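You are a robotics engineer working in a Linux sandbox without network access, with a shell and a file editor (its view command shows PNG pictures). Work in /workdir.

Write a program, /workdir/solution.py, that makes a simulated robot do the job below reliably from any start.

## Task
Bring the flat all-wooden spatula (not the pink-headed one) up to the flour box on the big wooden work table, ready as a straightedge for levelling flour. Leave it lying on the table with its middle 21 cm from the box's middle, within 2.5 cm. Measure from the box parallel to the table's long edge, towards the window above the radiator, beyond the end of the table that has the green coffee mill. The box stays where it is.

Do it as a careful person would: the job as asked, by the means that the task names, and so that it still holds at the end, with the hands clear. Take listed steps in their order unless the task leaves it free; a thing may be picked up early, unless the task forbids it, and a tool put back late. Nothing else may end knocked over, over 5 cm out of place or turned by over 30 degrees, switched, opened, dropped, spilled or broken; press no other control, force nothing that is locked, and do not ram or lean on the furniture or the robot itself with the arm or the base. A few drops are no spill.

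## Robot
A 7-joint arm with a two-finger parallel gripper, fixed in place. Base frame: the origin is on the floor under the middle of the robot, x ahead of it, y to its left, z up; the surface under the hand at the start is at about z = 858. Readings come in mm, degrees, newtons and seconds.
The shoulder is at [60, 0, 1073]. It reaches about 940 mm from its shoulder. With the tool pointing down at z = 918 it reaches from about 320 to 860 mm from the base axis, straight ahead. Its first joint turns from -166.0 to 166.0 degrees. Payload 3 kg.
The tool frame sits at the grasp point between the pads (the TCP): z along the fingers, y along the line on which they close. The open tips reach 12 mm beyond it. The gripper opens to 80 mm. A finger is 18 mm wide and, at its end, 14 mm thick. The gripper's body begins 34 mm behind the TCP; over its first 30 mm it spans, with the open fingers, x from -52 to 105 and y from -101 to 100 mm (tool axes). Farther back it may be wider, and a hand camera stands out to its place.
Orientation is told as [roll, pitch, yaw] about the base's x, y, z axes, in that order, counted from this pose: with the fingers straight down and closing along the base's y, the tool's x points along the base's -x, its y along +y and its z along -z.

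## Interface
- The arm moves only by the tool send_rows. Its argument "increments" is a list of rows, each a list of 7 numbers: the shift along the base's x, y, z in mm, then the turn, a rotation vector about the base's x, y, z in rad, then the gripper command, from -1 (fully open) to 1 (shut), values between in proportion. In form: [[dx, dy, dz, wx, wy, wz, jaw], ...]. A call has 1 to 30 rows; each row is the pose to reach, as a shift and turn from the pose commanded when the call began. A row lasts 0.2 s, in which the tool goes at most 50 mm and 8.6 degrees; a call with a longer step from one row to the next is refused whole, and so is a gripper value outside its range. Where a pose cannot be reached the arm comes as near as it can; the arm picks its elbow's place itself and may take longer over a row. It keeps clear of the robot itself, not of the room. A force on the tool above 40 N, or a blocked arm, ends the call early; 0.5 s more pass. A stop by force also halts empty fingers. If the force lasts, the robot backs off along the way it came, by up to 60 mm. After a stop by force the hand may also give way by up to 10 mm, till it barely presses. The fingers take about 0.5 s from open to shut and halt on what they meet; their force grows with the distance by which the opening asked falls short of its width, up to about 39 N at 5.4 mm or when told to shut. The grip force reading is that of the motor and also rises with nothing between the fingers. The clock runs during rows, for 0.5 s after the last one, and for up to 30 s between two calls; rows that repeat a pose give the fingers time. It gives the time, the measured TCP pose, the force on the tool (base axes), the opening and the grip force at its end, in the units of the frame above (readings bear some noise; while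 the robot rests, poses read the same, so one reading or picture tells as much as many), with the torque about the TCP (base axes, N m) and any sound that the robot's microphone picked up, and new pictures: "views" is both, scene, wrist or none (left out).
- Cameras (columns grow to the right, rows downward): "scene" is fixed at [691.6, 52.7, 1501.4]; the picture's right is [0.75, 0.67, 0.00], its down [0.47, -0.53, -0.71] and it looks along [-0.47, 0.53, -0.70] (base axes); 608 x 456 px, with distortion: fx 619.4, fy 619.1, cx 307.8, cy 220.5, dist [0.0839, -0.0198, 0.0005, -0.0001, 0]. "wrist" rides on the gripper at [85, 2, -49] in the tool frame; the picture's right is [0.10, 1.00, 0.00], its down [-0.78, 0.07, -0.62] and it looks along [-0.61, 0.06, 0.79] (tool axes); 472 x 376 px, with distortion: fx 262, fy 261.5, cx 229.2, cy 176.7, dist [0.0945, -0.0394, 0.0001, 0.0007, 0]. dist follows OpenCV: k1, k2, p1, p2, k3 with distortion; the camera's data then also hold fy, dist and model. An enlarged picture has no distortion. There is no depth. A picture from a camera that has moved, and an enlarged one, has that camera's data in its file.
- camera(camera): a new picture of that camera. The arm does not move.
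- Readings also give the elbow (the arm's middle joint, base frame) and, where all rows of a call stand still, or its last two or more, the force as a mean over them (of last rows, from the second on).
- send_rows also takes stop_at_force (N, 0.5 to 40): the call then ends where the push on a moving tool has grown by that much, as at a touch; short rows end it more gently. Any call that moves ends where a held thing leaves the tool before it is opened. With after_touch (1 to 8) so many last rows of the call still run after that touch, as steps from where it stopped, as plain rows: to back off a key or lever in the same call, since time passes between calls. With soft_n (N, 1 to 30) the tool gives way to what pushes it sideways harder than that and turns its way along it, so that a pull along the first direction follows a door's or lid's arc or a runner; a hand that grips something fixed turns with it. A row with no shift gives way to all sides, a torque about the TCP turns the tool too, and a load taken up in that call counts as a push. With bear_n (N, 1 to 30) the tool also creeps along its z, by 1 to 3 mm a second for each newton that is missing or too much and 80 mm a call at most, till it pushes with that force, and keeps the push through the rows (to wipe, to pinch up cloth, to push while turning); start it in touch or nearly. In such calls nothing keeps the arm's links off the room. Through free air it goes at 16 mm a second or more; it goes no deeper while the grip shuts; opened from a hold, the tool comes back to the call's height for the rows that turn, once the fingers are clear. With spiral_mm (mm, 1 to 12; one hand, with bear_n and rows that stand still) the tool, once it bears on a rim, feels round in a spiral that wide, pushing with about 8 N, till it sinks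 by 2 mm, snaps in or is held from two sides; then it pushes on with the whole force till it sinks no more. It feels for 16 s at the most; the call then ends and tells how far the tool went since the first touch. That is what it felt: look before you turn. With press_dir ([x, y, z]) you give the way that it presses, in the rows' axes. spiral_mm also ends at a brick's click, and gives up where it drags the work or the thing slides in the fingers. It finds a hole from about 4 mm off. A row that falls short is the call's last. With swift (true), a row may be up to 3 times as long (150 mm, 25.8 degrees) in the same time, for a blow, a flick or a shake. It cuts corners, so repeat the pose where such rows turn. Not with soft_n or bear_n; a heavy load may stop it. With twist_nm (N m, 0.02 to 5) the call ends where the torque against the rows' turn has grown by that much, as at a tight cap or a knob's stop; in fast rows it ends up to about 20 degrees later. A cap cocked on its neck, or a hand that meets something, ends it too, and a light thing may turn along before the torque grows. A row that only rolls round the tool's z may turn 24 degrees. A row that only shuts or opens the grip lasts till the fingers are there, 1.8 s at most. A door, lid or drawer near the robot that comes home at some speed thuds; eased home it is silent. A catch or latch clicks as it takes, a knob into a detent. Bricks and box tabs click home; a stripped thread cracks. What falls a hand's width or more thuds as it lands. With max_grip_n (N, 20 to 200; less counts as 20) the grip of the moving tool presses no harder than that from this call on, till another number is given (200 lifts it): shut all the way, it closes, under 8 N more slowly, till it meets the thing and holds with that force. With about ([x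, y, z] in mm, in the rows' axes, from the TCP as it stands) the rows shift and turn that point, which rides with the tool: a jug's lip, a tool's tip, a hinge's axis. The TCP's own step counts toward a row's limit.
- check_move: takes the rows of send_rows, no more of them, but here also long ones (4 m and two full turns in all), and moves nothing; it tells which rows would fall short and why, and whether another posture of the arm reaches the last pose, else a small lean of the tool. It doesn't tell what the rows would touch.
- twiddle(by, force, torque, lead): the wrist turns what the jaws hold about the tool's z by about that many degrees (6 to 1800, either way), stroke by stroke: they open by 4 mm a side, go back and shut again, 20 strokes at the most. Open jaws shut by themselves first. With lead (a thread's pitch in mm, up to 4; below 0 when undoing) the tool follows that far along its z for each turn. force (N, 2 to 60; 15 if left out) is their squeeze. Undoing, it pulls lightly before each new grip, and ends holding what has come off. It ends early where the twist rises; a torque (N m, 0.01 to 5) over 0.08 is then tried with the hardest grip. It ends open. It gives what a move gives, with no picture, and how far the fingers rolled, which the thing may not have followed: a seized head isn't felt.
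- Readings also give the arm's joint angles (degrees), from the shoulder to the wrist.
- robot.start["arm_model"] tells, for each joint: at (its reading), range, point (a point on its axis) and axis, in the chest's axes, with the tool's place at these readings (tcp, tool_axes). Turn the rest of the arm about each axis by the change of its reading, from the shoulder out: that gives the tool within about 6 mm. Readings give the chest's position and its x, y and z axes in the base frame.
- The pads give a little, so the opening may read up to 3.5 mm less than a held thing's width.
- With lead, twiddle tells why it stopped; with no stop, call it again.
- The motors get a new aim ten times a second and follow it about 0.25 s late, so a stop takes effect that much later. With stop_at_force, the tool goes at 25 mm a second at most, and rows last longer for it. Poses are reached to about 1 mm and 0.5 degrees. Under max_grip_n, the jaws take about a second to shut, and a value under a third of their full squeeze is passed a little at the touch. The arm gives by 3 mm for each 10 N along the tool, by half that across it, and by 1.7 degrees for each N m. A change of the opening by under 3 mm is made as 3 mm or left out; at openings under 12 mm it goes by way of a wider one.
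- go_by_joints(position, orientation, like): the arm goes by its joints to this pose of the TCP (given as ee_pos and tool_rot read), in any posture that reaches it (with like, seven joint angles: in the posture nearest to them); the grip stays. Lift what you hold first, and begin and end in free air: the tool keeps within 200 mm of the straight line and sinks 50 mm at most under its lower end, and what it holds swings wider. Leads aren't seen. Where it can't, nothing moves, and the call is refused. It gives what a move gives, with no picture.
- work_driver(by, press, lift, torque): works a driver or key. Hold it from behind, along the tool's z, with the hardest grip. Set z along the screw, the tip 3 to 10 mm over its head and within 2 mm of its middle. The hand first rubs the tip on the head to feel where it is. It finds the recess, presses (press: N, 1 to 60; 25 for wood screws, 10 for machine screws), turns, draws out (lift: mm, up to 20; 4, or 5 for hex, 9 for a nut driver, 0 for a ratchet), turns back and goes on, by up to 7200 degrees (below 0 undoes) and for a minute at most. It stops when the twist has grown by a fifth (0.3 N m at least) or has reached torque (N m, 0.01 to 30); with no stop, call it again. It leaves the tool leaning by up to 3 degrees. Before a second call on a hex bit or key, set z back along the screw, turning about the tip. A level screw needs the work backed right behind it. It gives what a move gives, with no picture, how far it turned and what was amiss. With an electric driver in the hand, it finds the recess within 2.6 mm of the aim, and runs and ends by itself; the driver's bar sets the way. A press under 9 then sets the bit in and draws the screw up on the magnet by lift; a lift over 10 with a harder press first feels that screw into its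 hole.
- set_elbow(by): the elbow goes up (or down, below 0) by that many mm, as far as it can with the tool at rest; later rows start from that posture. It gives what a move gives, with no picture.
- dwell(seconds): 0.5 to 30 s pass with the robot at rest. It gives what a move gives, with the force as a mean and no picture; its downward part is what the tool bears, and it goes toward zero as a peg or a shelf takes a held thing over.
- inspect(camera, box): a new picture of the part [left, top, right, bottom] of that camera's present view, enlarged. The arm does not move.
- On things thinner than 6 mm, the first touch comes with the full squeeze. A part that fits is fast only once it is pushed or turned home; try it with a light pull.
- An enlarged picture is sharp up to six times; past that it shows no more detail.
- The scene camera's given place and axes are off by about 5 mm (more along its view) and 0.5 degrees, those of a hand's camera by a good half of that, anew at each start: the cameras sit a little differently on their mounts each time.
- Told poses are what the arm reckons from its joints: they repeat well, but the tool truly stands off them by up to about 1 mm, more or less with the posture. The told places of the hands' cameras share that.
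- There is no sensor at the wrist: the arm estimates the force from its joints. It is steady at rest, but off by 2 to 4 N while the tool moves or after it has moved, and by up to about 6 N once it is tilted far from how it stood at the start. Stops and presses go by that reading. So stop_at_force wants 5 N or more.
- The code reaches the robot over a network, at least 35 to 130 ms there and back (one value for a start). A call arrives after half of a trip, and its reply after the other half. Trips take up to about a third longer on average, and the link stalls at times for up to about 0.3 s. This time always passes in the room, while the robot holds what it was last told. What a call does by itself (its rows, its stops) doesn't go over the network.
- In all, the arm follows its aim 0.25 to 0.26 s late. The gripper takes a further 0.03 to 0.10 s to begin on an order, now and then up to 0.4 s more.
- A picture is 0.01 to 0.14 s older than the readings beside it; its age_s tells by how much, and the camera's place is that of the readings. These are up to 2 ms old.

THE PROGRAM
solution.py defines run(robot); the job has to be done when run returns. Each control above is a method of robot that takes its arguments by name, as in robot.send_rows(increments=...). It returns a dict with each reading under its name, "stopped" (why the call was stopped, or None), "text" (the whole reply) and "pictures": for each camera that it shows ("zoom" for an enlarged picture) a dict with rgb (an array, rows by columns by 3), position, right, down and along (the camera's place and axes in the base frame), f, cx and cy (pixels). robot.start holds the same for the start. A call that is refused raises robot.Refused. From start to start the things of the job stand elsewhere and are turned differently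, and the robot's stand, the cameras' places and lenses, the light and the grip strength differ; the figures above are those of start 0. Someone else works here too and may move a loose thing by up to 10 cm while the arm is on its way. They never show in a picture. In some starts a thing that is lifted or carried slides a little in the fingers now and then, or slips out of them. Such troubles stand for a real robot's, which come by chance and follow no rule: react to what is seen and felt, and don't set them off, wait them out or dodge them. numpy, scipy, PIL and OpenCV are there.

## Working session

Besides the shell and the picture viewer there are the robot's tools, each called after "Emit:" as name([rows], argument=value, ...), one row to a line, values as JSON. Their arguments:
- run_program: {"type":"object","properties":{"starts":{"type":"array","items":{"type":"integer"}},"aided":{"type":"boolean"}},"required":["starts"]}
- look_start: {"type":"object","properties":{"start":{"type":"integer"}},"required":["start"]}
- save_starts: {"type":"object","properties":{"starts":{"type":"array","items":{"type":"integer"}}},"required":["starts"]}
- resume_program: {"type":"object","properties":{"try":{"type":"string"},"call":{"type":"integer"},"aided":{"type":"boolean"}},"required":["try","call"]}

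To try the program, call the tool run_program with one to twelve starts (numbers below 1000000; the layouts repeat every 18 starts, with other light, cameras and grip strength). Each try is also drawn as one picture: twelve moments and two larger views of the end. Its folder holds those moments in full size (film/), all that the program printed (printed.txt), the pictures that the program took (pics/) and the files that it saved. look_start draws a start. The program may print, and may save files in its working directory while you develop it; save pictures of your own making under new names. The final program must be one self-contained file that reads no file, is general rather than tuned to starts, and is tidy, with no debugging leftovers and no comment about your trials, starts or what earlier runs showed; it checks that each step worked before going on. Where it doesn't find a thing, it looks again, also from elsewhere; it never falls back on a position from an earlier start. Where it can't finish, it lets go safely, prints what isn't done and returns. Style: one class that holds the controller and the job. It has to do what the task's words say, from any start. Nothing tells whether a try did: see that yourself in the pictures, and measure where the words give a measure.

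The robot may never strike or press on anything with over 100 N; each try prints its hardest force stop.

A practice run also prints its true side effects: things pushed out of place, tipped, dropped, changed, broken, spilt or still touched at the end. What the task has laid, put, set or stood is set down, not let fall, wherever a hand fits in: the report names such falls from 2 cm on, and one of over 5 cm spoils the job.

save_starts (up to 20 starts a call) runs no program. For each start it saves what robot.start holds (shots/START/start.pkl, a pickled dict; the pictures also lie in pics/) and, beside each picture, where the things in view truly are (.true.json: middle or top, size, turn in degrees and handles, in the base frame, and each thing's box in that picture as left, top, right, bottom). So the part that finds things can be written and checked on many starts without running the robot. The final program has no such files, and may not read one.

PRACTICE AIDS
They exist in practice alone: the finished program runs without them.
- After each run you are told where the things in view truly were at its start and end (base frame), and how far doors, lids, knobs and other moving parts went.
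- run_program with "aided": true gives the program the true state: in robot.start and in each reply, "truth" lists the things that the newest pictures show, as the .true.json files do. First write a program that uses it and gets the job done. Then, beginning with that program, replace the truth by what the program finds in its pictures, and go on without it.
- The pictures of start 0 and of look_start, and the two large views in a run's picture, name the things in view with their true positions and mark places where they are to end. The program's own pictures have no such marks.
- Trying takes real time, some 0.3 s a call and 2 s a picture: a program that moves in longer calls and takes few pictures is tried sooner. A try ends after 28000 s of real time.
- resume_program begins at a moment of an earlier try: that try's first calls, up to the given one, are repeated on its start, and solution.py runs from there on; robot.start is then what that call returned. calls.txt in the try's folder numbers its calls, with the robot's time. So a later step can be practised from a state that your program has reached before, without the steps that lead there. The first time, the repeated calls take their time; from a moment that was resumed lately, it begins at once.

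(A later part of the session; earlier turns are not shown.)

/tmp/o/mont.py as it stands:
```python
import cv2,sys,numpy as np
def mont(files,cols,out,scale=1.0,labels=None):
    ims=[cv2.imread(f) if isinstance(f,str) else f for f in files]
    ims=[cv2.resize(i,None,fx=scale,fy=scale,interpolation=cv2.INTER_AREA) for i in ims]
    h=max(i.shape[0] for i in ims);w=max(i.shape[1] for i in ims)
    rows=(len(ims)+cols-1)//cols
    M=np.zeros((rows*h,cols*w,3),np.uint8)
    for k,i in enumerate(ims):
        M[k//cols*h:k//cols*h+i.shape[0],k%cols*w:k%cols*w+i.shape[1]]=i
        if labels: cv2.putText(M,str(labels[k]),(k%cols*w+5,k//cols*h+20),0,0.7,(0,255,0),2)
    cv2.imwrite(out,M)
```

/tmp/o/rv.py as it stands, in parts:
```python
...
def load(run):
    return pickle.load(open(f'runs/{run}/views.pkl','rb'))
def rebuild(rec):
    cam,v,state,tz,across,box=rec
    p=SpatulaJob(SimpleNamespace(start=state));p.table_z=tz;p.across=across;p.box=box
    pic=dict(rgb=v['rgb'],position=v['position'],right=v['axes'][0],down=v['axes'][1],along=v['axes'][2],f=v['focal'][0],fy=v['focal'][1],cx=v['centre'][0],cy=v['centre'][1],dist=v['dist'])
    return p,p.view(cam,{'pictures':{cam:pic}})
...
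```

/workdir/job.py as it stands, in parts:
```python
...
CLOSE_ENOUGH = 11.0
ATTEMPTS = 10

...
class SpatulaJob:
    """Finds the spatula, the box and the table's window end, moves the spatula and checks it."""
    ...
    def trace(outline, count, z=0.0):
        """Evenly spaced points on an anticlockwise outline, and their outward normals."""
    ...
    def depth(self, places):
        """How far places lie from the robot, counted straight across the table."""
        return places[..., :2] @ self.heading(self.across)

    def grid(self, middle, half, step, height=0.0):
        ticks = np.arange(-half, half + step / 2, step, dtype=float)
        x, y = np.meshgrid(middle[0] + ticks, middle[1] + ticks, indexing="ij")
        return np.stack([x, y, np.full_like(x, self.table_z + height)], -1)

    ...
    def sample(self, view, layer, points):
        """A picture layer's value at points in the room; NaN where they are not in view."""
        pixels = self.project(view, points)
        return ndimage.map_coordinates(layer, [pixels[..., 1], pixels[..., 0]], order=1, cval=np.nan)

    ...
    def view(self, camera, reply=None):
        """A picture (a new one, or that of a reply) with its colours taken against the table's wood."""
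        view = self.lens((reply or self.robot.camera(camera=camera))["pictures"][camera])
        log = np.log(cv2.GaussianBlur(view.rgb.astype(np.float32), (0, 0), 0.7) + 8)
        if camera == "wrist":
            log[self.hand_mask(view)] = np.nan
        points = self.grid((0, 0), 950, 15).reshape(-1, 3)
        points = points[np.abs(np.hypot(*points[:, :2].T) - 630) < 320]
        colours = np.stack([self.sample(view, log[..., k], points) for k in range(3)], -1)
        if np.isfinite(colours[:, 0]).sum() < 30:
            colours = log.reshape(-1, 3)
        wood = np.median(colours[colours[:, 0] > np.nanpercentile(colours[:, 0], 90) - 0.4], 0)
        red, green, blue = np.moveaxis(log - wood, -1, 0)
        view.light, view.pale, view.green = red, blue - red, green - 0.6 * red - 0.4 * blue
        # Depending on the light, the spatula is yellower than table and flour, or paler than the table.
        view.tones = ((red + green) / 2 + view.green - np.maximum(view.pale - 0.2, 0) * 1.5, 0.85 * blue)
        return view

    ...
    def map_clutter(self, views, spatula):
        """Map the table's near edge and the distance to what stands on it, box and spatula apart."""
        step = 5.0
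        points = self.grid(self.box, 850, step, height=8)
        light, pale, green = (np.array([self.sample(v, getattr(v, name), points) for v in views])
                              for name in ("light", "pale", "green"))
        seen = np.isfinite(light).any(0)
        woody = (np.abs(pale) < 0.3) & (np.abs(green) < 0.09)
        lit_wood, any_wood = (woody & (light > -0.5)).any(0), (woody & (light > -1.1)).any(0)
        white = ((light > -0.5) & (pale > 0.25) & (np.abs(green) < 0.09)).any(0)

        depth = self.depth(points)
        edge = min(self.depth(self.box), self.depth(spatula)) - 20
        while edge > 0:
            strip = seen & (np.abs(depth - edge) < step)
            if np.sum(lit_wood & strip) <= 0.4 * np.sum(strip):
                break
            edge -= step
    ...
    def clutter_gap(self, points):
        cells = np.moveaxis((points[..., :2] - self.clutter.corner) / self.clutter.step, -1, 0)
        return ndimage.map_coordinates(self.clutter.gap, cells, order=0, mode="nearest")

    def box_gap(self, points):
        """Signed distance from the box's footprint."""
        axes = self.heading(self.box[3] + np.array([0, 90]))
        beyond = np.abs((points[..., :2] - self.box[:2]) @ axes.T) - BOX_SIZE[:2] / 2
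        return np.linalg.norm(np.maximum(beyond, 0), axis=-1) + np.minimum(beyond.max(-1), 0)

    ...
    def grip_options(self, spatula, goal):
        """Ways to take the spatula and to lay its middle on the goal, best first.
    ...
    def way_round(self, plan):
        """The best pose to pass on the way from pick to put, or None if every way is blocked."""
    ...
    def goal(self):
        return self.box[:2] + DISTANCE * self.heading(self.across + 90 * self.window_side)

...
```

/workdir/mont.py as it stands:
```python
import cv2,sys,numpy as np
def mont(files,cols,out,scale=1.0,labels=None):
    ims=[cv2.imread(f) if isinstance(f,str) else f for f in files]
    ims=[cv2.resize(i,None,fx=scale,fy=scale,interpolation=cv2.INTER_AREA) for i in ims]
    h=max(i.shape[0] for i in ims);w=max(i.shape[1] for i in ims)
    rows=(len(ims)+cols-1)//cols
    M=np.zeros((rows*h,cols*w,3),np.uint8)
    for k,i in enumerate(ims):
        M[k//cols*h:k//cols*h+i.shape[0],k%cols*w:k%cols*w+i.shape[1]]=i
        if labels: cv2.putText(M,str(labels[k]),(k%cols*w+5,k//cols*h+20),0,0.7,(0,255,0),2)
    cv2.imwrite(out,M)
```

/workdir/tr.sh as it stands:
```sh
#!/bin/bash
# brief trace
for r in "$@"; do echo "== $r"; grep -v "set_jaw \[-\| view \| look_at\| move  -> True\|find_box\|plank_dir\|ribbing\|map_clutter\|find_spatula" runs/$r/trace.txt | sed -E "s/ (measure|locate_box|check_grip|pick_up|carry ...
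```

```bash
cd /workdir && ./tr.sh 025_start2050 | head -50; cat rv.py; ls runs/025_start2050
```

```text
== 025_start2050
29.1 locate_box -> [[-86.0, 767.0, 859.8, 175.2], [v6, v7]] [0.21, [-374.0, 693.0, 850.8, 265.8]] [0.8]
42.8 measure -> [423.3, 356.6, 859.8, 182.8] [[-86.0, 767.0, 859.8, 175.2], 859.75, 86.5] [4.8]
42.8 plan [[423.3, 356.6, 859.8, 182.8], [123.6, 754.2]] -> None  [26.2]
76.4 locate_box -> [[-86.0, 766.0, 862.0, 175.0], [v12, v13]] [0.27, [-131.0, 1152.0, 863.8, 185.0]] [0.9]
89.2 measure -> [423.5, 357.5, 859.8, 183.0] [[-86.0, 766.0, 862.0, 175.0], 859.75, 86.5] [4.7]
89.2 plan [[423.5, 357.5, 859.8, 183.0], [123.6, 753.2]] -> None  [0.0]
96.4 locate_box -> [[-86.0, 766.0, 862.0, 175.0], [v18, v19]] [0.2, [-378.0, 684.0, 844.8, 176.8]] [0.9]
108.6 measure -> [423.1, 357.1, 859.8, 182.8] [[-86.0, 766.0, 862.0, 175.0], 859.75, 86.5] [4.5]
108.6 plan [[423.1, 357.1, 859.8, 182.8], [123.6, 753.2]] -> None  [0.0]
115.1 locate_box -> [[-86.0, 765.0, 863.5, 175.0], [v24, v25]] [0.88, [-86.0, 765.0, 863.5, 175.0]] [0.9]
127.2 measure -> [423.4, 357.5, 859.8, 182.8] [[-86.0, 765.0, 863.5, 175.0], 859.75, 86.5] [4.5]
127.2 plan [[423.4, 357.5, 859.8, 182.8], [123.6, 752.2]] -> None  [0.0]
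134.5 locate_box -> [[-86.0, 766.0, 862.0, 175.8], [v30, v31]] [0.24, [-131.0, 1154.0, 861.5, 188.8]] [0.9]
147.2 measure -> [423.2, 357.1, 859.8, 183.0] [[-86.0, 766.0, 862.0, 175.8], 859.75, 86.5] [4.6]
147.2 plan [[423.2, 357.1, 859.8, 183.0], [123.6, 753.2]] -> None  [0.0]
154.2 locate_box -> [[-86.0, 765.0, 863.2, 175.0], [v36, v37]] [0.17, [-378.0, 1170.0, 854.8, 216.8]] [0.8]
167.6 measure -> [422.9, 356.4, 859.8, 182.8] [[-86.0, 765.0, 863.2, 175.0], 859.75, 86.5] [4.2]
167.6 plan [[422.9, 356.4, 859.8, 182.8], [123.6, 752.2]] -> None  [0.0]
173.7 locate_box -> [[-86.0, 766.0, 861.5, 175.0], [v42, v43]] [0.21, [-393.0, 1201.0, 842.0, 149.2]] [0.9]
186.5 measure -> [423.0, 356.8, 859.8, 182.8] [[-86.0, 766.0, 861.5, 175.0], 859.75, 86.5] [4.3]
186.5 plan [[423.0, 356.8, 859.8, 182.8], [123.6, 753.2]] -> None  [0.0]
193.6 locate_box -> [[-86.0, 765.0, 862.5, 174.2], [v48, v49]] [0.27, [-134.0, 1168.0, 851.5, 185.0]] [0.9]
204.8 measure -> [423.2, 356.7, 859.8, 183.0] [[-86.0, 765.0, 862.5, 174.2], 859.75, 86.5] [4.5]
204.8 plan [[423.2, 356.7, 859.8, 183.0], [123.6, 752.2]] -> None  [0.0]
212.1 locate_box -> [[-86.0, 765.0, 862.8, 174.2], [v54, v55]] [0.28, [-131.0, 1155.0, 862.8, 184.8]] [0.8]
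224.0 measure -> [423.4, 357.0, 859.8, 182.8] [[-86.0, 765.0, 862.8, 174.2], 859.75, 86.5] [4.4]
224.0 plan [[423.4, 357.0, 859.8, 182.8], [123.6, 752.2]] -> None  [0.0]
230.6 locate_box -> [[-86.0, 766.0, 862.0, 175.0], [v60, v61]] [0.24, [-131.0, 1149.0, 864.2, 189.5]] [0.9]
242.8 measure -> [422.8, 357.1, 859.8, 182.8] [[-86.0, 766.0, 862.0, 175.0], 859.75, 86.5] [4.1]
242.8 plan [[422.8, 357.1, 859.8, 182.8], [123.6, 753.2]] -> None  [25.1]
274.9 locate_box -> [[-86.0, 766.0, 861.2, 175.0], [v66, v67]] [0.21, [-407.0, 1227.0, 834.5, 235.2]] [0.9]
287.9 measure -> [423.1, 357.2, 859.8, 183.0] [[-86.0, 766.0, 861.2, 175.0], 859.75, 86.5] [5.0]
"""rebuild views of a run"""
import pickle
from job import *
from mont import *
def load(run):
    return pickle.load(open(f'runs/{run}/views.pkl','rb'))
def rebuild(rec):
    cam,v,state,tz,across,box=rec
    p=SpatulaJob(SimpleNamespace(start=state));p.table_z=tz;p.across=across;p.box=box
    pic=dict(rgb=v['rgb'],position=v['position'],right=v['axes'][0],down=v['axes'][1],along=v['axes'][2],f=v['focal'][0],fy=v['focal'][1],cx=v['centre'][0],cy=v['centre'][1],dist=v['dist'])
    return p,p.view(cam,{'pictures':{cam:pic}})
def gray(a,k): return np.dstack([np.nan_to_num(128+k*a).clip(0,255).astype(np.uint8)]*3)
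def drawbox(p,v,pose,im,s=1):
    C=np.array(list(itertools.product((-1,1),(-1,1),(0,2))))*BOX_SIZE/2
    P=p.project(v,p.placed(pose,C))
    for i in range(8):
        for b in (1,2,4):
            if not i&b: cv2.line(im,tuple(((P[i]+.5)*s).astype(int).tolist()),tuple(((P[i|b]+.5)*s).astype(int).tolist()),(0,255,0),1)
def drawsp(p,v,pose,im,s=1,col=(0,255,0)):
    P=p.project(v,p.placed(pose,p.trace(SPATULA_OUTLINE,300,6.)[0]))
    for x in P:
        if np.abs(x).max()<3000: cv2.circle(im,tuple(((x+.5)*s).astype(int).tolist()),1,col,-1)
    x=p.project(v,p.placed(pose,[(HOLE_X,0,10)]))[0]
    if np.abs(x).max()<3000: cv2.circle(im,tuple(((x+.5)*s).astype(int).tolist()),3,col,-1)
calls.txt
clutter12.png
clutter18.png
clutter24.png
clutter30.png
clutter36.png
clutter42.png
clutter48.png
clutter54.png
clutter60.png
clutter66.png
clutter72.png
film
film.png
pics
printed.txt
solution.py
trace.txt
views.pkl
```

```bash
cd /workdir && grep map_clutter runs/025_start2050/trace.txt | cut -c1-200 | head -12; cat mont.py; cat > t22.py <<'E'
from rv import *
V=load('025_start2050')
ims=[V[n][1]['rgb'][...,::-1].copy() for n in range(6,12)]
ims=[cv2.resize(i,(472,376)) for i in ims]
for n in (12,18):
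    c=cv2.imread(f'runs/025_start2050/clutter{n}.png')[::-1,::-1]
    ims.append(cv2.resize(c,(472,376)))
mont(ims,4,'pics/m.png',1,[str(i) for i in range(6,14)])
E
python3 t22.py
```

```text
42.8 map_clutter [['v6', 'v7', 'v8', 'v10', 'v11'], [423.3, 356.6, 859.8, 182.8]] -> None 206.77105656870896 [0.5]
89.2 map_clutter [['v12', 'v13', 'v14', 'v16', 'v17'], [423.5, 357.5, 859.8, 183.0]] -> None 202.69362950573935 [0.6]
108.6 map_clutter [['v18', 'v19', 'v20', 'v22', 'v23'], [423.1, 357.1, 859.8, 182.8]] -> None 207.2693846013397 [0.5]
127.2 map_clutter [['v24', 'v25', 'v26', 'v28', 'v29'], [423.4, 357.5, 859.8, 182.8]] -> None 207.65658063480356 [0.5]
147.2 map_clutter [['v30', 'v31', 'v32', 'v34', 'v35'], [423.2, 357.1, 859.8, 183.0]] -> None 207.27814541813308 [0.4]
167.6 map_clutter [['v36', 'v37', 'v38', 'v40', 'v41'], [422.9, 356.4, 859.8, 182.8]] -> None 206.57869290684533 [0.3]
186.5 map_clutter [['v42', 'v43', 'v44', 'v46', 'v47'], [423.0, 356.8, 859.8, 182.8]] -> None 206.94962361744712 [0.4]
204.8 map_clutter [['v48', 'v49', 'v50', 'v52', 'v53'], [423.2, 356.7, 859.8, 183.0]] -> None 201.82729121973193 [0.6]
224.0 map_clutter [['v54', 'v55', 'v56', 'v58', 'v59'], [423.4, 357.0, 859.8, 182.8]] -> None 207.1466089159594 [0.5]
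242.8 map_clutter [['v60', 'v61', 'v62', 'v64', 'v65'], [422.8, 357.1, 859.8, 182.8]] -> None 207.26034638851388 [0.4]
287.9 map_clutter [['v66', 'v67', 'v68', 'v70', 'v71'], [423.1, 357.2, 859.8, 183.0]] -> None 207.34462284008976 [0.5]
import cv2,sys,numpy as np
def mont(files,cols,out,scale=1.0,labels=None):
    ims=[cv2.imread(f) if isinstance(f,str) else f for f in files]
    ims=[cv2.resize(i,None,fx=scale,fy=scale,interpolation=cv2.INTER_AREA) for i in ims]
    h=max(i.shape[0] for i in ims);w=max(i.shape[1] for i in ims)
    rows=(len(ims)+cols-1)//cols
    M=np.zeros((rows*h,cols*w,3),np.uint8)
    for k,i in enumerate(ims):
        M[k//cols*h:k//cols*h+i.shape[0],k%cols*w:k%cols*w+i.shape[1]]=i
        if labels: cv2.putText(M,str(labels[k]),(k%cols*w+5,k//cols*h+20),0,0.7,(0,255,0),2)
    cv2.imwrite(out,M)
```

View /workdir/pics/m.png

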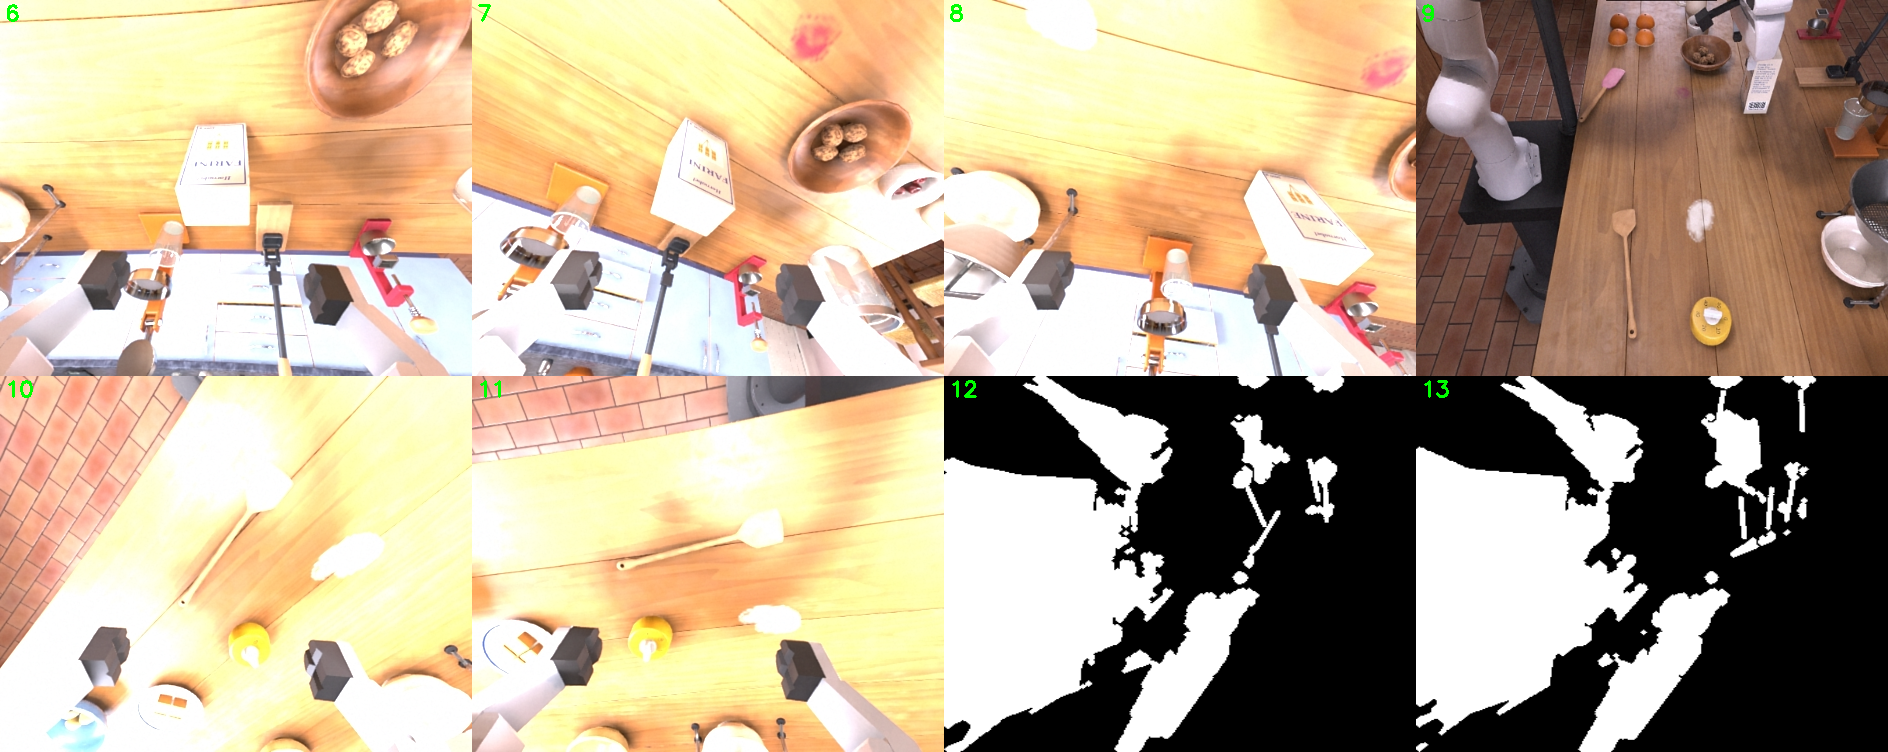

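```bash
cd /workdir && cat > t23.py <<'E'
from rv import *
import glob,os
res=[]
for f in sorted(glob.glob('shots/*/start.pkl')):
    s=pickle.load(open(f,'rb'))
    p=SpatulaJob(SimpleNamespace(start=s));row=[]
    for cam in('wrist','scene'):
        v=p.view(cam,s)
        log=np.log(cv2.GaussianBlur(v.rgb.astype(np.float32),(0,0),0.7)+8)
        red=np.exp(np.nanmedian(log[...,0]-v.light))-8
        blue=np.exp(np.nanmedian(log[...,2]-v.light-v.pale))-8
        row+=[round(red),round(blue)]
    res.append((row,f.split('/')[1]))
res.sort(reverse=True)
for r in res[:25]:print(r)
print(len(res))
res.sort(key=lambda r:-r[0][2])
for r in res[:8]:print(r)
E
python3 t23.py; for r in 2043 2005 2104 2054; do W=200 ./tr.sh 025_start$r | grep -v locate_box; done
```

```text
([255, 230, 164, 98], '2050')
([253, 134, 244, 129], '2017')
([252, 136, 203, 105], '2057')
([251, 122, 246, 122], '2072')
([237, 105, 226, 132], '2023')
([236, 125, 209, 182], '21')
([232, 98, 222, 107], '2071')
([228, 76, 219, 98], '1015')
([227, 86, 253, 155], '2101')
([226, 87, 186, 72], '28')
([225, 96, 201, 140], '2047')
([224, 91, 227, 140], '30')
([222, 107, 189, 88], '2085')
([220, 118, 189, 145], '7')
([218, 97, 221, 124], '10')
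([216, 117, 144, 77], '2059')
([215, 90, 210, 158], '2103')
([214, 128, 196, 100], '2095')
([214, 98, 175, 99], '2060')
([214, 83, 234, 153], '2094')
([214, 78, 230, 99], '2093')
([213, 154, 206, 129], '2068')
([212, 94, 204, 119], '2118')
([212, 88, 227, 174], '2076')
([211, 99, 179, 87], '1')
156
([227, 86, 253, 155], '2101')
([190, 101, 250, 179], '29')
([251, 122, 246, 122], '2072')
([253, 134, 244, 129], '2017')
([196, 90, 242, 214], '2091')
([214, 83, 234, 153], '2094')
([214, 78, 230, 99], '2093')
([206, 89, 229, 111], '8')
== 025_start2043
35.8 measure -> [417.4, 182.1, 865.0, 85.8] [[607.0, 574.0, 865.0, 83.5], 865.0, -6.5] [5.7]
39.1 plan [[417.4, 182.1, 865.0, 85.8], [583.2, 365.3]] -> {cost: 4.8, grip: [0, 1], pick: [417.4, 182.1, 877.5, 85.8, 0.0], put: [583.2, 365.3, 877.5, 121.8, 0.0], middle: 0, via: [460.3, 313.7, 877.
45.5 spatula_nearby [[417.4, 182.1, 865.0, 85.8]] -> [418.4, 182.1, 865.0, 86.0] [0.96, [418.4, 182.1, 865.0, 86.0]] [0.0]
50.2 move  -> False [417.8, 182.3, 878.8, 85.9, 0.0] q[27, -3, 0, 156, 0, 26, -59] o48.0 stopped in row 20: the force on the tool changed by as much  [0.0]
50.2 feel_down -> 1.3  [0.0]
51.0 spatula_nearby [[417.4, 182.1, 866.3, 85.8]] -> [418.9, 179.5, 866.3, 85.6] [0.93, [418.9, 179.5, 866.3, 85.6]] [0.0]
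52.7 set_jaw [1.0] -> None [416.7, 181.9, 879.7, 85.8, 0.0] q[27, -3, 0, 156, 0, 27, -59] o10.2  [0.0]
52.7 spatula_nearby [[416.7, 181.9, 866.3, 85.8]] -> [416.7, 181.9, 866.3, 85.8] [1.0, [416.7, 181.9, 866.3, 85.8]] [0.0]
52.7 check_grip -> True  [0.0]
52.7 pick_up -> True  [0.1]
52.7 box_has_moved [] -> False  [0.4]
55.8 move  -> False [433.3, 230.7, 902.0, 92.5, 0.3] q[29, -1, 2, 149, 0, 32, -60] o0.0 stopped in row 4: the held thing left the tool; the commande [0.0]
55.8 carry -> None  [0.0]
78.7 measure -> [424.1, 205.2, 866.3, 89.0] [[608.0, 575.0, 863.0, 83.5], 866.3, -6.5] [5.2]
81.5 plan [[424.1, 205.2, 866.3, 89.0], [584.2, 366.3]] -> {cost: 3.8, grip: [0, 1], pick: [424.1, 205.2, 878.8, 89.0, 0.0], put: [584.2, 366.3, 878.8, 125.0, 0.0], middle: 0, via: [504.2, 325.8, 878.
87.7 spatula_nearby [[424.1, 205.2, 866.3, 89.0]] -> [424.6, 204.7, 866.3, 88.2] [0.97, [424.6, 204.7, 866.3, 88.2]] [0.0]
92.4 move  -> False [423.8, 205.0, 879.2, 89.4, -0.1] q[29, 0, 0, 153, 0, 27, -60] o48.0 stopped in row 20: the force on the tool changed by as much  [0.0]
92.4 feel_down -> 0.4  [0.0]
93.2 spatula_nearby [[424.1, 205.2, 866.7, 89.0]] -> [426.1, 205.2, 866.7, 88.4] [0.96, [426.1, 205.2, 866.7, 88.4]] [0.0]
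94.7 set_jaw [1.0] -> None [424.0, 205.0, 879.9, 88.9, -0.1] q[29, 0, 0, 153, 0, 28, -60] o10.2  [0.0]
94.7 spatula_nearby [[424.0, 205.0, 866.7, 88.9]] -> [424.0, 205.0, 866.7, 88.9] [1.0, [424.0, 205.0, 866.7, 88.9]] [0.0]
94.7 check_grip -> True  [0.0]
94.7 pick_up -> True  [0.1]
94.7 box_has_moved [] -> False  [0.4]
98.3 move  -> False [470.3, 275.9, 902.2, 88.8, 0.4] q[31, 7, 3, 138, -1, 35, -54] o0.0 stopped in row 6: the held thing left the tool; the commande [0.0]
98.3 carry -> None  [0.0]
122.2 measure -> [456.8, 251.5, 866.7, 89.0] [[608.0, 575.0, 863.2, 83.8], 866.7, -6.5] [5.1]
127.2 plan [[456.8, 251.5, 866.7, 89.0], [584.2, 366.3]] -> {cost: 2.57, grip: [-35, 1], pick: [456.1, 216.6, 879.2, 88.9, 0.0], put: [604.3, 337.7, 879.2, 125.0, 0.0], middle: 35, via: [450.2, 277.1,
133.5 spatula_nearby [[456.8, 251.5, 866.7, 89.0]] -> [457.8, 253.5, 866.7, 88.7] [0.97, [457.8, 253.5, 866.7, 88.7]] [0.0]
138.2 move  -> False [456.2, 216.9, 878.9, 89.1, -0.1] q[28, 4, 1, 147, 0, 29, -60] o48.0 stopped in row 20: the force on the tool changed by as much  [0.0]
138.2 feel_down -> -0.3  [0.0]
139.0 spatula_nearby [[456.8, 251.5, 866.4, 89.0]] -> [459.3, 249.5, 866.4, 88.2] [0.93, [459.3, 249.5, 866.4, 88.2]] [0.0]
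140.5 set_jaw [1.0] -> None [456.0, 215.9, 880.1, 89.2, -0.1] q[28, 4, 1, 147, 0, 29, -61] o10.8  [0.0]
140.5 spatula_nearby [[456.5, 250.9, 866.4, 89.2]] -> [456.5, 250.9, 866.4, 89.2] [1.0, [456.5, 250.9, 866.4, 89.2]] [0.0]
140.5 check_grip -> True  [0.0]
140.5 pick_up -> True  [0.1]
140.5 box_has_moved [] -> False  [0.4]
142.7 move  -> False [456.5, 216.7, 902.4, 88.8, -0.1] q[28, 1, 1, 146, 0, 33, -60] o0.0 stopped in row 4: the held thing left the tool; the commande [0.0]
142.7 carry -> None  [0.0]
165.2 measure -> [458.9, 249.8, 866.4, 89.3] [[607.0, 574.0, 864.4, 83.5], 866.4, -6.5] [5.1]
168.3 plan [[458.9, 249.8, 866.4, 89.3], [583.2, 365.3]] -> {cost: 2.81, grip: [-35, 1], pick: [458.5, 214.8, 878.9, 89.3, 0.0], put: [603.4, 336.8, 878.9, 125.3, 0.0], middle: 35, via: [450.9, 275.8,
174.6 spatula_nearby [[458.9, 249.8, 866.4, 89.3]] -> [459.4, 249.3, 866.4, 88.5] [0.97, [459.4, 249.3, 866.4, 88.5]] [0.0]
179.2 move  -> False [458.7, 214.2, 879.1, 89.2, -0.1] q[27, 4, 1, 147, 0, 29, -61] o48.0 stopped in row 19: the force on the tool changed by as much  [0.0]
179.2 feel_down -> 0.2  [0.0]
179.9 spatula_nearby [[458.9, 249.8, 866.6, 89.3]] -> [460.4, 249.3, 866.6, 88.8] [0.95, [460.4, 249.3, 866.6, 88.8]] [0.0]
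181.7 set_jaw [1.0] -> None [457.8, 215.2, 880.3, 89.2, 0.1] q[27, 4, 1, 147, 0, 30, -61] o10.8  [0.0]
181.7 spatula_nearby [[458.3, 250.2, 866.6, 89.2]] -> [458.3, 250.2, 866.6, 89.2] [1.0, [458.3, 250.2, 866.6, 89.2]] [0.0]
181.7 check_grip -> True  [0.0]
181.7 pick_up -> True  [0.1]
181.7 box_has_moved [] -> False  [0.3]
183.6 move  -> False [458.6, 214.7, 902.8, 89.2, 0.1] q[27, 1, 1, 146, 0, 33, -61] o0.0 stopped in row 4: the held thing left the tool; the commande [0.0]
183.6 carry -> None  [0.0]
206.3 measure -> [459.4, 248.2, 866.6, 89.3] [[608.0, 575.0, 863.8, 83.8], 866.6, -6.5] [5.0]
209.3 plan [[459.4, 248.2, 866.6, 89.3], [584.2, 366.3]] -> {cost: 2.57, grip: [-35, 1], pick: [458.9, 213.2, 879.1, 89.2, 0.0], put: [604.4, 337.8, 879.1, 125.2, 0.0], middle: 35, via: [451.7, 275.5,
215.5 spatula_nearby [[459.4, 248.2, 866.6, 89.3]] -> [460.4, 250.2, 866.6, 89.0] [0.97, [460.4, 250.2, 866.6, 89.0]] [0.0]
220.4 move  -> False [458.9, 213.1, 878.7, 89.2, 0.2] q[27, 4, 1, 147, -1, 29, -60] o48.0 stopped in row 21: the force on the tool changed by as much  [0.0]
220.4 feel_down -> -0.4  [0.0]
221.2 spatula_nearby [[459.4, 248.2, 866.2, 89.3]] -> [461.4, 248.1, 866.2, 89.0] [0.93, [461.4, 248.1, 866.2, 89.0]] [0.0]
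222.7 set_jaw [1.0] -> None [459.2, 212.8, 880.0, 89.2, -0.1] q[27, 4, 1, 147, 0, 29, -62] o10.8  [0.0]
222.7 spatula_nearby [[459.7, 247.8, 866.2, 89.2]] -> [459.7, 247.8, 866.2, 89.2] [1.0, [459.7, 247.8, 866.2, 89.2]] [0.0]
222.7 check_grip -> True  [0.0]
222.7 pick_up -> True  [0.1]
222.7 box_has_moved [] -> False  [0.4]
228.3 move  -> False [599.3, 335.7, 901.7, 124.0, -0.1] q[25, 27, 8, 108, -5, 46, -89] o0.0 stopped in row 16: the held thing left the tool; the command [0.0]
228.3 carry -> None  [0.0]
242.7 measure -> [557.2, 357.8, 866.2, 118.6] [[607.0, 574.0, 865.0, 83.5], 866.2, -6.5] [2.6]
248.6 plan [[557.2, 357.8, 866.2, 118.6], [583.2, 365.3]] -> {cost: 0.07, grip: [-85, 1], pick: [597.9, 283.2, 878.7, 118.6, 0.0], put: [631.6, 295.4, 878.7, 124.6, 0.0], middle: 85, via: [597.9, 283.
254.8 spatula_nearby [[557.2, 357.8, 866.2, 118.6]] -> [557.2, 357.8, 866.2, 118.9] [1.0, [557.2, 357.8, 866.2, 118.9]] [0.1]
259.5 move  -> False [597.9, 282.9, 879.4, 118.6, 0.0] q[26, 25, 2, 115, -1, 40, -90] o48.0 stopped in row 20: the force on the tool changed by as much  [0.0]
259.5 feel_down -> 0.7  [0.0]
260.3 spatula_nearby [[557.2, 357.8, 866.9, 118.6]] -> [557.2, 357.8, 866.9, 118.9] [1.0, [557.2, 357.8, 866.9, 118.9]] [0.1]
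261.9 set_jaw [1.0] -> None [597.9, 282.9, 880.8, 118.6, 0.0] q[26, 25, 2, 115, -1, 40, -90] o11.4  [0.0]
261.9 spatula_nearby [[557.2, 357.5, 866.9, 118.6]] -> [557.2, 357.5, 866.9, 118.6] [1.0, [557.2, 357.5, 866.9, 118.6]] [0.1]
261.9 check_grip -> True  [0.1]
261.9 pick_up -> True  [0.2]
261.9 box_has_moved [] -> False  [0.4]
265.2 spatula_nearby [[583.9, 365.4, 888.9, 124.7]] -> [583.9, 364.9, 888.9, 124.4] [0.99, [583.9, 364.9, 888.9, 124.4]] [0.1]
265.2 check_grip -> True  [0.1]
270.5 move  -> False [631.4, 295.7, 880.7, 124.7, 0.0] q[24, 30, 4, 106, -2, 45, -96] o11.4 stopped in row 18: the force on the tool changed by as much  [0.0]
270.5 feel_down -> -0.1  [0.0]
270.5 carry -> None  [0.1]
287.2 measure -> [581.5, 365.2, 866.9, 124.5] [[607.0, 574.0, 864.9, 83.8], 866.9, -6.5] [2.3]
== 025_start2005
REFUSED go_by_joints [-168.1, 449.6, 1278.0] [0.0, -38.0, 155.5] it found no way there; nothing moved
59.8 measure -> [350.9, 338.8, 851.0, 171.3] [[49.0, 729.0, 851.0, 175.5], 851.0, 85.0] [5.6]
64.8 plan [[350.9, 338.8, 851.0, 171.3], [258.2, 710.7]] -> {cost: 0.4, grip: [-85, 1], pick: [435.0, 326.0, 863.5, 171.3, 0.0], put: [318.6, 650.9, 863.5, 135.3, 0.0], middle: 85, via: [336.8, 608.4,
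71.0 spatula_nearby [[350.9, 338.8, 851.0, 171.3]] -> None [0.37, [378.7, 328.4, 851.0, 168.8]] [0.1]
71.0 pick_up -> False  [0.1]
97.2 measure -> [403.5, 361.3, 851.0, 170.2] [[49.0, 729.0, 851.5, 175.8], 851.0, 85.0] [5.2]
101.5 plan [[403.5, 361.3, 851.0, 170.2], [258.2, 710.7]] -> {cost: 0.4, grip: [-85, 1], pick: [487.3, 346.9, 863.5, 170.2, 0.0], put: [317.5, 649.8, 863.5, 134.2, 0.0], middle: 85, via: [402.4, 498.4
108.0 spatula_nearby [[403.5, 361.3, 851.0, 170.2]] -> [405.4, 361.3, 851.0, 170.0] [0.99, [405.4, 361.3, 851.0, 170.0]] [0.1]
112.3 move  -> False [486.6, 347.4, 866.6, 170.0, 0.0] q[37, 19, 2, 127, -1, 34, -130] o48.1 stopped in row 18: the force on the tool changed by as much  [0.0]
112.3 feel_down -> 3.1  [0.0]
113.1 spatula_nearby [[403.5, 361.3, 854.1, 170.2]] -> [405.9, 360.8, 854.1, 170.2] [0.99, [405.9, 360.8, 854.1, 170.2]] [0.1]
114.6 set_jaw [1.0] -> None [487.4, 346.8, 867.4, 170.4, 0.0] q[37, 19, 2, 127, -1, 34, -130] o11.3  [0.0]
114.6 spatula_nearby [[403.6, 361.0, 854.1, 170.4]] -> [406.2, 360.0, 854.1, 170.1] [0.99, [406.2, 360.0, 854.1, 170.1]] [0.1]
114.6 check_grip -> True  [0.1]
114.6 pick_up -> True  [0.3]
114.6 box_has_moved [] -> False  [0.3]
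121.8 spatula_nearby [[259.0, 711.8, 876.1, 134.0]] -> [258.7, 711.2, 876.1, 134.0] [0.98, [258.7, 711.2, 876.1, 134.0]] [0.1]
121.8 check_grip -> True  [0.1]
127.0 move  -> False [315.8, 652.2, 867.9, 134.5, 0.0] q[65, 40, 4, 90, -4, 50, -64] o11.3 stopped in row 18: the force on the tool changed by as much  [0.0]
127.0 feel_down -> 0.5  [0.0]
127.0 carry -> None  [0.1]
142.7 measure -> [256.2, 709.2, 854.1, 134.4] [[49.0, 729.0, 851.6, 175.0], 854.1, 85.0] [2.5]
== 025_start2104
REFUSED go_by_joints [-172.02, 448.12, 1278.0] [0.0, -38.0, 156.0] it found no way there; nothing moved
53.6 measure -> [425.6, 356.6, 854.2, 183.0] [[-87.0, 766.0, 854.2, 175.2], 854.25, 86.0] [5.7]
58.6 plan [[425.6, 356.6, 854.2, 183.0], [122.5, 751.4]] -> {cost: 0.67, grip: [-85, 1], pick: [510.4, 361.1, 866.8, 183.0, 0.0], put: [182.6, 691.2, 866.8, 135.0, 0.0], middle: 85, via: [466.5, 366.2
64.7 spatula_nearby [[425.6, 356.6, 854.2, 183.0]] -> None [0.39, [479.8, 353.0, 854.2, 180.2]] [0.1]
64.7 pick_up -> False  [0.1]
90.3 measure -> [394.6, 314.4, 854.2, 185.2] [[-87.0, 766.0, 854.0, 175.2], 854.25, 86.0] [5.1]
95.0 plan [[394.6, 314.4, 854.2, 185.2], [122.5, 751.4]] -> {cost: 0.53, grip: [-85, 1], pick: [479.2, 322.2, 866.8, 185.2, 0.0], put: [184.9, 693.7, 866.8, 137.2, 0.0], middle: 85, via: [332.1, 507.9
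101.1 spatula_nearby [[394.6, 314.4, 854.2, 185.2]] -> [397.7, 322.9, 854.2, 185.5] [0.98, [397.7, 322.9, 854.2, 185.5]] [0.1]
105.6 move  -> False [479.2, 321.8, 868.2, 185.3, -0.2] q[43, 16, -5, 132, 3, 33, -150] o47.9 stopped in row 19: the force on the tool changed by as much  [0.0]
105.6 feel_down -> 1.45  [0.0]
106.4 spatula_nearby [[394.6, 314.4, 855.7, 185.2]] -> [397.8, 321.9, 855.7, 185.8] [0.97, [397.8, 321.9, 855.7, 185.8]] [0.1]
107.8 set_jaw [1.0] -> None [479.3, 322.3, 869.3, 185.3, -0.1] q[43, 16, -5, 132, 3, 33, -150] o11.2  [0.0]
107.8 spatula_nearby [[394.7, 314.4, 855.7, 185.3]] -> [398.5, 315.0, 855.7, 186.3] [0.99, [398.5, 315.0, 855.7, 186.3]] [0.1]
107.8 check_grip -> True  [0.1]
107.8 pick_up -> True  [0.2]
107.8 box_has_moved [] -> False  [0.4]
117.0 spatula_nearby [[122.7, 750.7, 877.7, 137.2]] -> [123.0, 750.3, 877.7, 138.4] [1.0, [123.0, 750.3, 877.7, 138.4]] [0.1]
117.0 check_grip -> True  [0.1]
121.8 move  -> False [182.2, 696.8, 870.3, 137.2, 0.0] q[80, 41, -1, 88, 1, 51, -58] o11.1 stopped in row 17: the force on the tool changed by as much  [0.0]
121.8 feel_down -> 1.0  [0.0]
121.8 carry -> None  [0.1]
136.6 measure -> [126.5, 749.8, 855.7, 137.6] [[-86.0, 765.0, 857.0, 355.2], 855.7, 86.0] [2.3]
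== 025_start2054
REFUSED go_by_joints [-306.11, 658.53, 1238.93] [0.0, -24.0, 88.62] it found no way there; nothing moved
88.7 measure -> [699.0, 141.5, 861.8, 130.2] [[483.0, 548.0, 861.8, 142.8], 861.75, 51.5] [8.5]
93.4 plan [[699.0, 141.5, 861.8, 130.2], [647.3, 417.3]] -> {cost: 0.33, grip: [-85, 1], pick: [753.8, 76.6, 874.2, 130.2, 0.0], put: [662.4, 333.6, 874.2, 100.2, 0.0], middle: 85, via: [753.8, 76.6, 
99.7 spatula_nearby [[699.0, 141.5, 861.8, 130.2]] -> None [0.27, [723.8, 121.2, 861.8, 133.7]] [0.1]
99.7 pick_up -> False  [0.1]
125.2 measure -> [625.1, 98.2, 861.8, 145.8] [[483.0, 548.0, 861.8, 141.5], 861.75, 51.5] [4.3]
129.6 plan [[625.1, 98.2, 861.8, 145.8], [647.3, 417.3]] -> {cost: 0.47, grip: [-85, 1], pick: [695.4, 50.4, 874.2, 145.8, 0.0], put: [667.6, 334.7, 874.2, 103.8, 0.0], middle: 85, via: [681.5, 152.6,
136.0 spatula_nearby [[625.1, 98.2, 861.8, 145.8]] -> [624.7, 99.5, 861.8, 145.8] [0.98, [624.7, 99.5, 861.8, 145.8]] [0.1]
140.7 move  -> False [695.4, 50.8, 876.6, 145.8, 0.0] q[1, 29, 4, 108, -3, 43, -140] o47.9 stopped in row 20: the force on the tool changed by as much  [0.0]
140.7 feel_down -> 2.35  [0.0]
141.5 spatula_nearby [[625.1, 98.2, 864.1, 145.8]] -> [625.7, 98.3, 864.1, 146.0] [0.99, [625.7, 98.3, 864.1, 146.0]] [0.1]
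143.1 set_jaw [1.0] -> None [695.2, 50.2, 877.6, 145.9, 0.0] q[1, 29, 4, 108, -3, 43, -140] o11.2  [0.0]
143.1 spatula_nearby [[624.8, 97.9, 864.1, 145.9]] -> [624.8, 97.9, 864.1, 146.2] [1.0, [624.8, 97.9, 864.1, 146.2]] [0.1]
143.1 check_grip -> True  [0.1]
143.1 pick_up -> True  [0.2]
143.1 box_has_moved [] -> False  [0.3]
144.9 move  -> False [694.8, 50.1, 899.9, 145.8, 0.0] q[1, 27, 4, 108, -3, 46, -140] o0.0 stopped in row 4: the held thing left the tool; the commande [0.0]
144.9 carry -> None  [0.0]
171.8 measure -> [622.1, 96.6, 864.1, 145.4] [[483.0, 548.0, 861.4, 141.5], 864.1, 51.5] [4.2]
178.9 plan [[622.1, 96.6, 864.1, 145.4], [647.3, 417.3]] -> {cost: 0.47, grip: [-85, 1], pick: [692.0, 48.3, 876.6, 145.4, 0.0], put: [667.0, 334.6, 876.6, 103.4, 0.0], middle: 85, via: [679.5, 151.4,
185.3 spatula_nearby [[622.1, 96.6, 864.1, 145.4]] -> [624.2, 98.3, 864.1, 145.6] [0.98, [624.2, 98.3, 864.1, 145.6]] [0.1]
190.2 move  -> False [692.2, 48.4, 876.5, 145.3, 0.0] q[2, 29, 3, 108, -2, 43, -140] o47.6 stopped in row 20: the force on the tool changed by as much  [0.0]
190.2 feel_down -> -0.1  [0.0]
190.9 spatula_nearby [[622.1, 96.6, 864.0, 145.4]] -> [623.2, 97.3, 864.0, 145.9] [0.99, [623.2, 97.3, 864.0, 145.9]] [0.1]
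192.6 set_jaw [1.0] -> None [691.3, 47.9, 877.6, 145.3, 0.0] q[2, 29, 3, 109, -2, 43, -140] o11.4  [0.0]
192.6 spatula_nearby [[621.4, 96.3, 864.0, 145.3]] -> [621.4, 96.3, 864.0, 145.3] [1.0, [621.4, 96.3, 864.0, 145.3]] [0.1]
192.6 check_grip -> True  [0.1]
192.6 pick_up -> True  [0.2]
192.6 box_has_moved [] -> False  [0.3]
199.0 spatula_nearby [[648.0, 417.6, 886.0, 103.5]] -> [648.0, 417.6, 886.0, 103.5] [1.0, [648.0, 417.6, 886.0, 103.5]] [0.1]
199.0 check_grip -> True  [0.1]
204.3 move  -> False [667.2, 334.8, 877.5, 103.4, -0.1] q[28, 38, 1, 93, -1, 49, -74] o11.2 stopped in row 19: the force on the tool changed by as much  [0.0]
204.3 feel_down -> -0.1  [0.0]
204.3 carry -> None  [0.1]
222.0 measure -> [649.3, 416.8, 864.0, 103.2] [[483.0, 548.0, 861.5, 141.5], 864.0, 51.5] [2.1]
```

```bash
cd /workdir && cat > t24.py <<'E'
import glob,re,collections
st=collections.defaultdict(list)
for f in sorted(glob.glob('runs/*/trace.txt')):
    g=None;sl=False
    for l in open(f):
        m=re.search(r" plan .*'grip': \[(-?\d+), (-?\d)\]",l)
        if m: g=(int(m[1]),int(m[2]));sl=False
        if 'held thing left' in l: sl=True
        if ' carry ' in l and g: st[g].append((f.split('/')[1],sl))
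for g,v in sorted(st.items()):
    print(g,len(v),sum(s for _,s in v),[ (n,int(s)) for n,s in v] if len(v)<25 else [n for n,s in v if s])
E
python3 t24.py
```

```text
(-122, 1) 1 0 [('010_start45', 0)]
(-105, 1) 4 1 [('010_start48', 0), ('012_start48', 0), ('024_start2046', 1), ('024_start2046', 0)]
(-85, -1) 1 0 [('012_start5', 0)]
(-85, 1) 60 14 ['008_start17', '008_start17', '009_start13', '009_start2', '009_start4', '010_start36', '010_start52', '024_start2030', '024_start2030', '024_start2068', '024_start2069', '024_start2069', '024_start2069', '025_start2054']
(-65, 1) 1 0 [('009_start16', 0)]
(-35, 1) 10 3 [('008_start14', 0), ('009_start9', 0), ('010_start47', 0), ('012_start37', 0), ('012_start48', 0), ('012_start6', 0), ('025_start2009', 0), ('025_start2043', 1), ('025_start2043', 1), ('025_start2043', 1)]
(0, 1) 4 2 [('013_start37', 0), ('014_start37', 0), ('025_start2043', 1), ('025_start2043', 1)]
(35, 1) 1 1 [('009_start9', 1)]
```

```bash
cd /workdir && cp job.py job_v5.py && python3 - <<'E'
s=open('job.py').read()
s=s.replace("ATTEMPTS = 10","ATTEMPTS = 16")
s=s.replace("""        view.light, view.pale, view.green = red, blue - red, green - 0.6 * red - 0.4 * blue
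""","""        view.light, view.pale, view.green = red, blue - red, green - 0.6 * red - 0.4 * blue
        view.washed_out = np.exp(wood[1]) > 245
""")
s=s.replace("""        points = self.grid(self.box, 850, step, height=8)
        light, pale, green = (np.array([self.sample(v, getattr(v, name), points) for v in views])
                              for name in ("light", "pale", "green"))
        seen = np.isfinite(light).any(0)
""","""        points = self.grid(self.box, 850, step, height=8)
        # Overexposed wood loses its colour; the scene camera then vouches for the bare table.
        witnesses = views + [self.view("scene")] if any(view.washed_out for view in views) else views
        light, pale, green = (np.array([self.sample(v, getattr(v, name), points) for v in witnesses])
                              for name in ("light", "pale", "green"))
        seen = np.isfinite(light[:len(views)]).any(0)
""")
open('job.py','w').write(s)
E
cat > t25.py <<'E'
from rv import *
V=load('025_start2050')
ims=[]
for base in (6,12,18,24):
    views=[rebuild(V[base+k])[1] for k in (0,1,2,4,5)]
    print([v.washed_out for v in views],V[base+3][0])
    p=rebuild(V[base])[0];p.box=np.array([-86.0, 767.0, 859.8, 175.2]);p.table_z=859.8;p.across=86.5;p.window_side=-1
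    sc=rebuild(V[base+3])[1];p.view=lambda c:sc
    sp=np.array([423.3, 356.6, 859.8, 182.8])
    p.map_clutter(views,sp)
    G=p.grid((p.goal()+sp[:2])/2,560,2.5)
    a=np.nan_to_num(np.dstack([p.sample(sc,sc.rgb[...,k].astype(float),G) for k in (2,1,0)])).astype(np.uint8);g=p.clutter_gap(G)
    a[g<0]=a[g<0]//2+np.array([0,0,127],np.uint8);a[np.abs(p.depth(G)-p.clutter.edge)<2]=(255,255,0);a[np.abs(p.box_gap(G))<2]=(0,255,0)
    o=p.grip_options(sp,p.goal());print(len(o),o and (o[0].cost,p.way_round(o[0])))
    ims.append(np.ascontiguousarray(a[::-1,::-1]))
mont(ims,4,'pics/m.png')
E
python3 t25.py
```

```text
[np.False_, np.False_, np.True_, np.True_, np.True_] scene
828 (np.float64(0.5333333333333333), array([425.85036859, 407.30926226, 872.3       , 182.8       ,
         0.        ]))
[np.True_, np.False_, np.True_, np.True_, np.True_] scene
828 (np.float64(0.5333333333333333), array([425.85036859, 407.30926226, 872.3       , 182.8       ,
         0.        ]))
[np.True_, np.False_, np.True_, np.True_, np.True_] scene
828 (np.float64(0.5537758691130967), array([425.85036859, 407.30926226, 872.3       , 182.8       ,
         0.        ]))
[np.True_, np.False_, np.True_, np.True_, np.True_] scene
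828 (np.float64(0.5333333333333333), array([425.85036859, 407.30926226, 872.3       , 182.8       ,
         0.        ]))
```

View /workdir/pics/m.png

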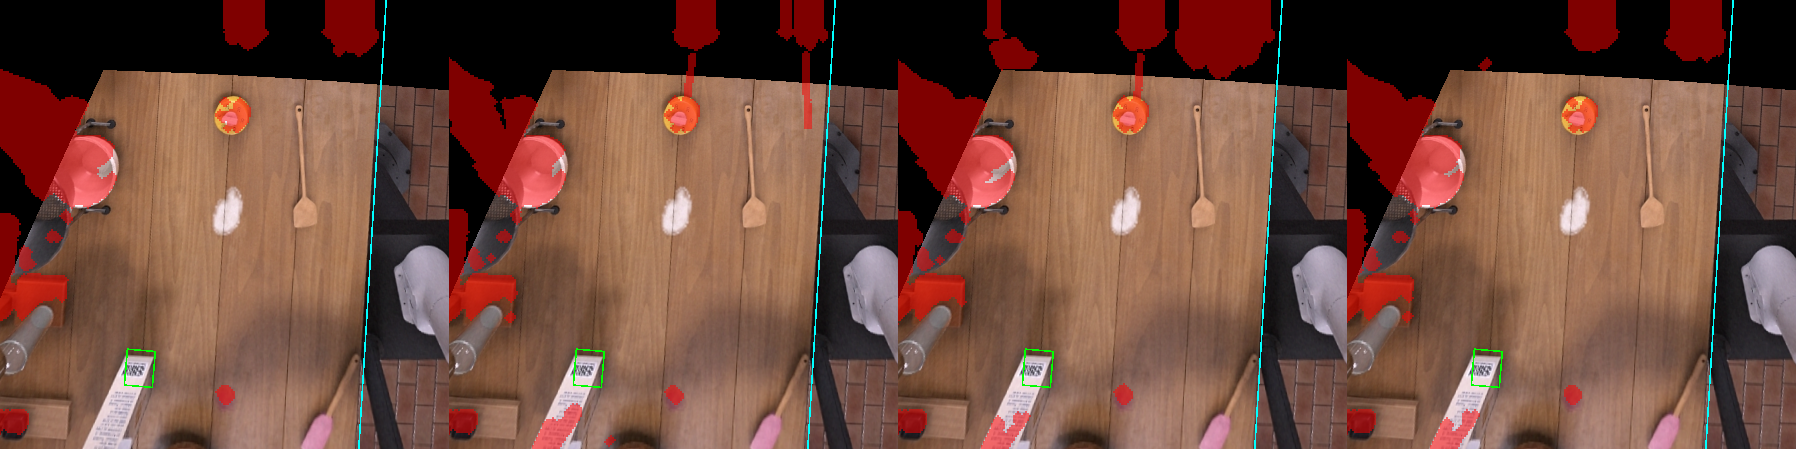

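```bash
cd /workdir && cat job.py tail.py > solution.py && awk 'length>115{print FILENAME": "FNR": "length}' job.py
```

```text
(no output)
```

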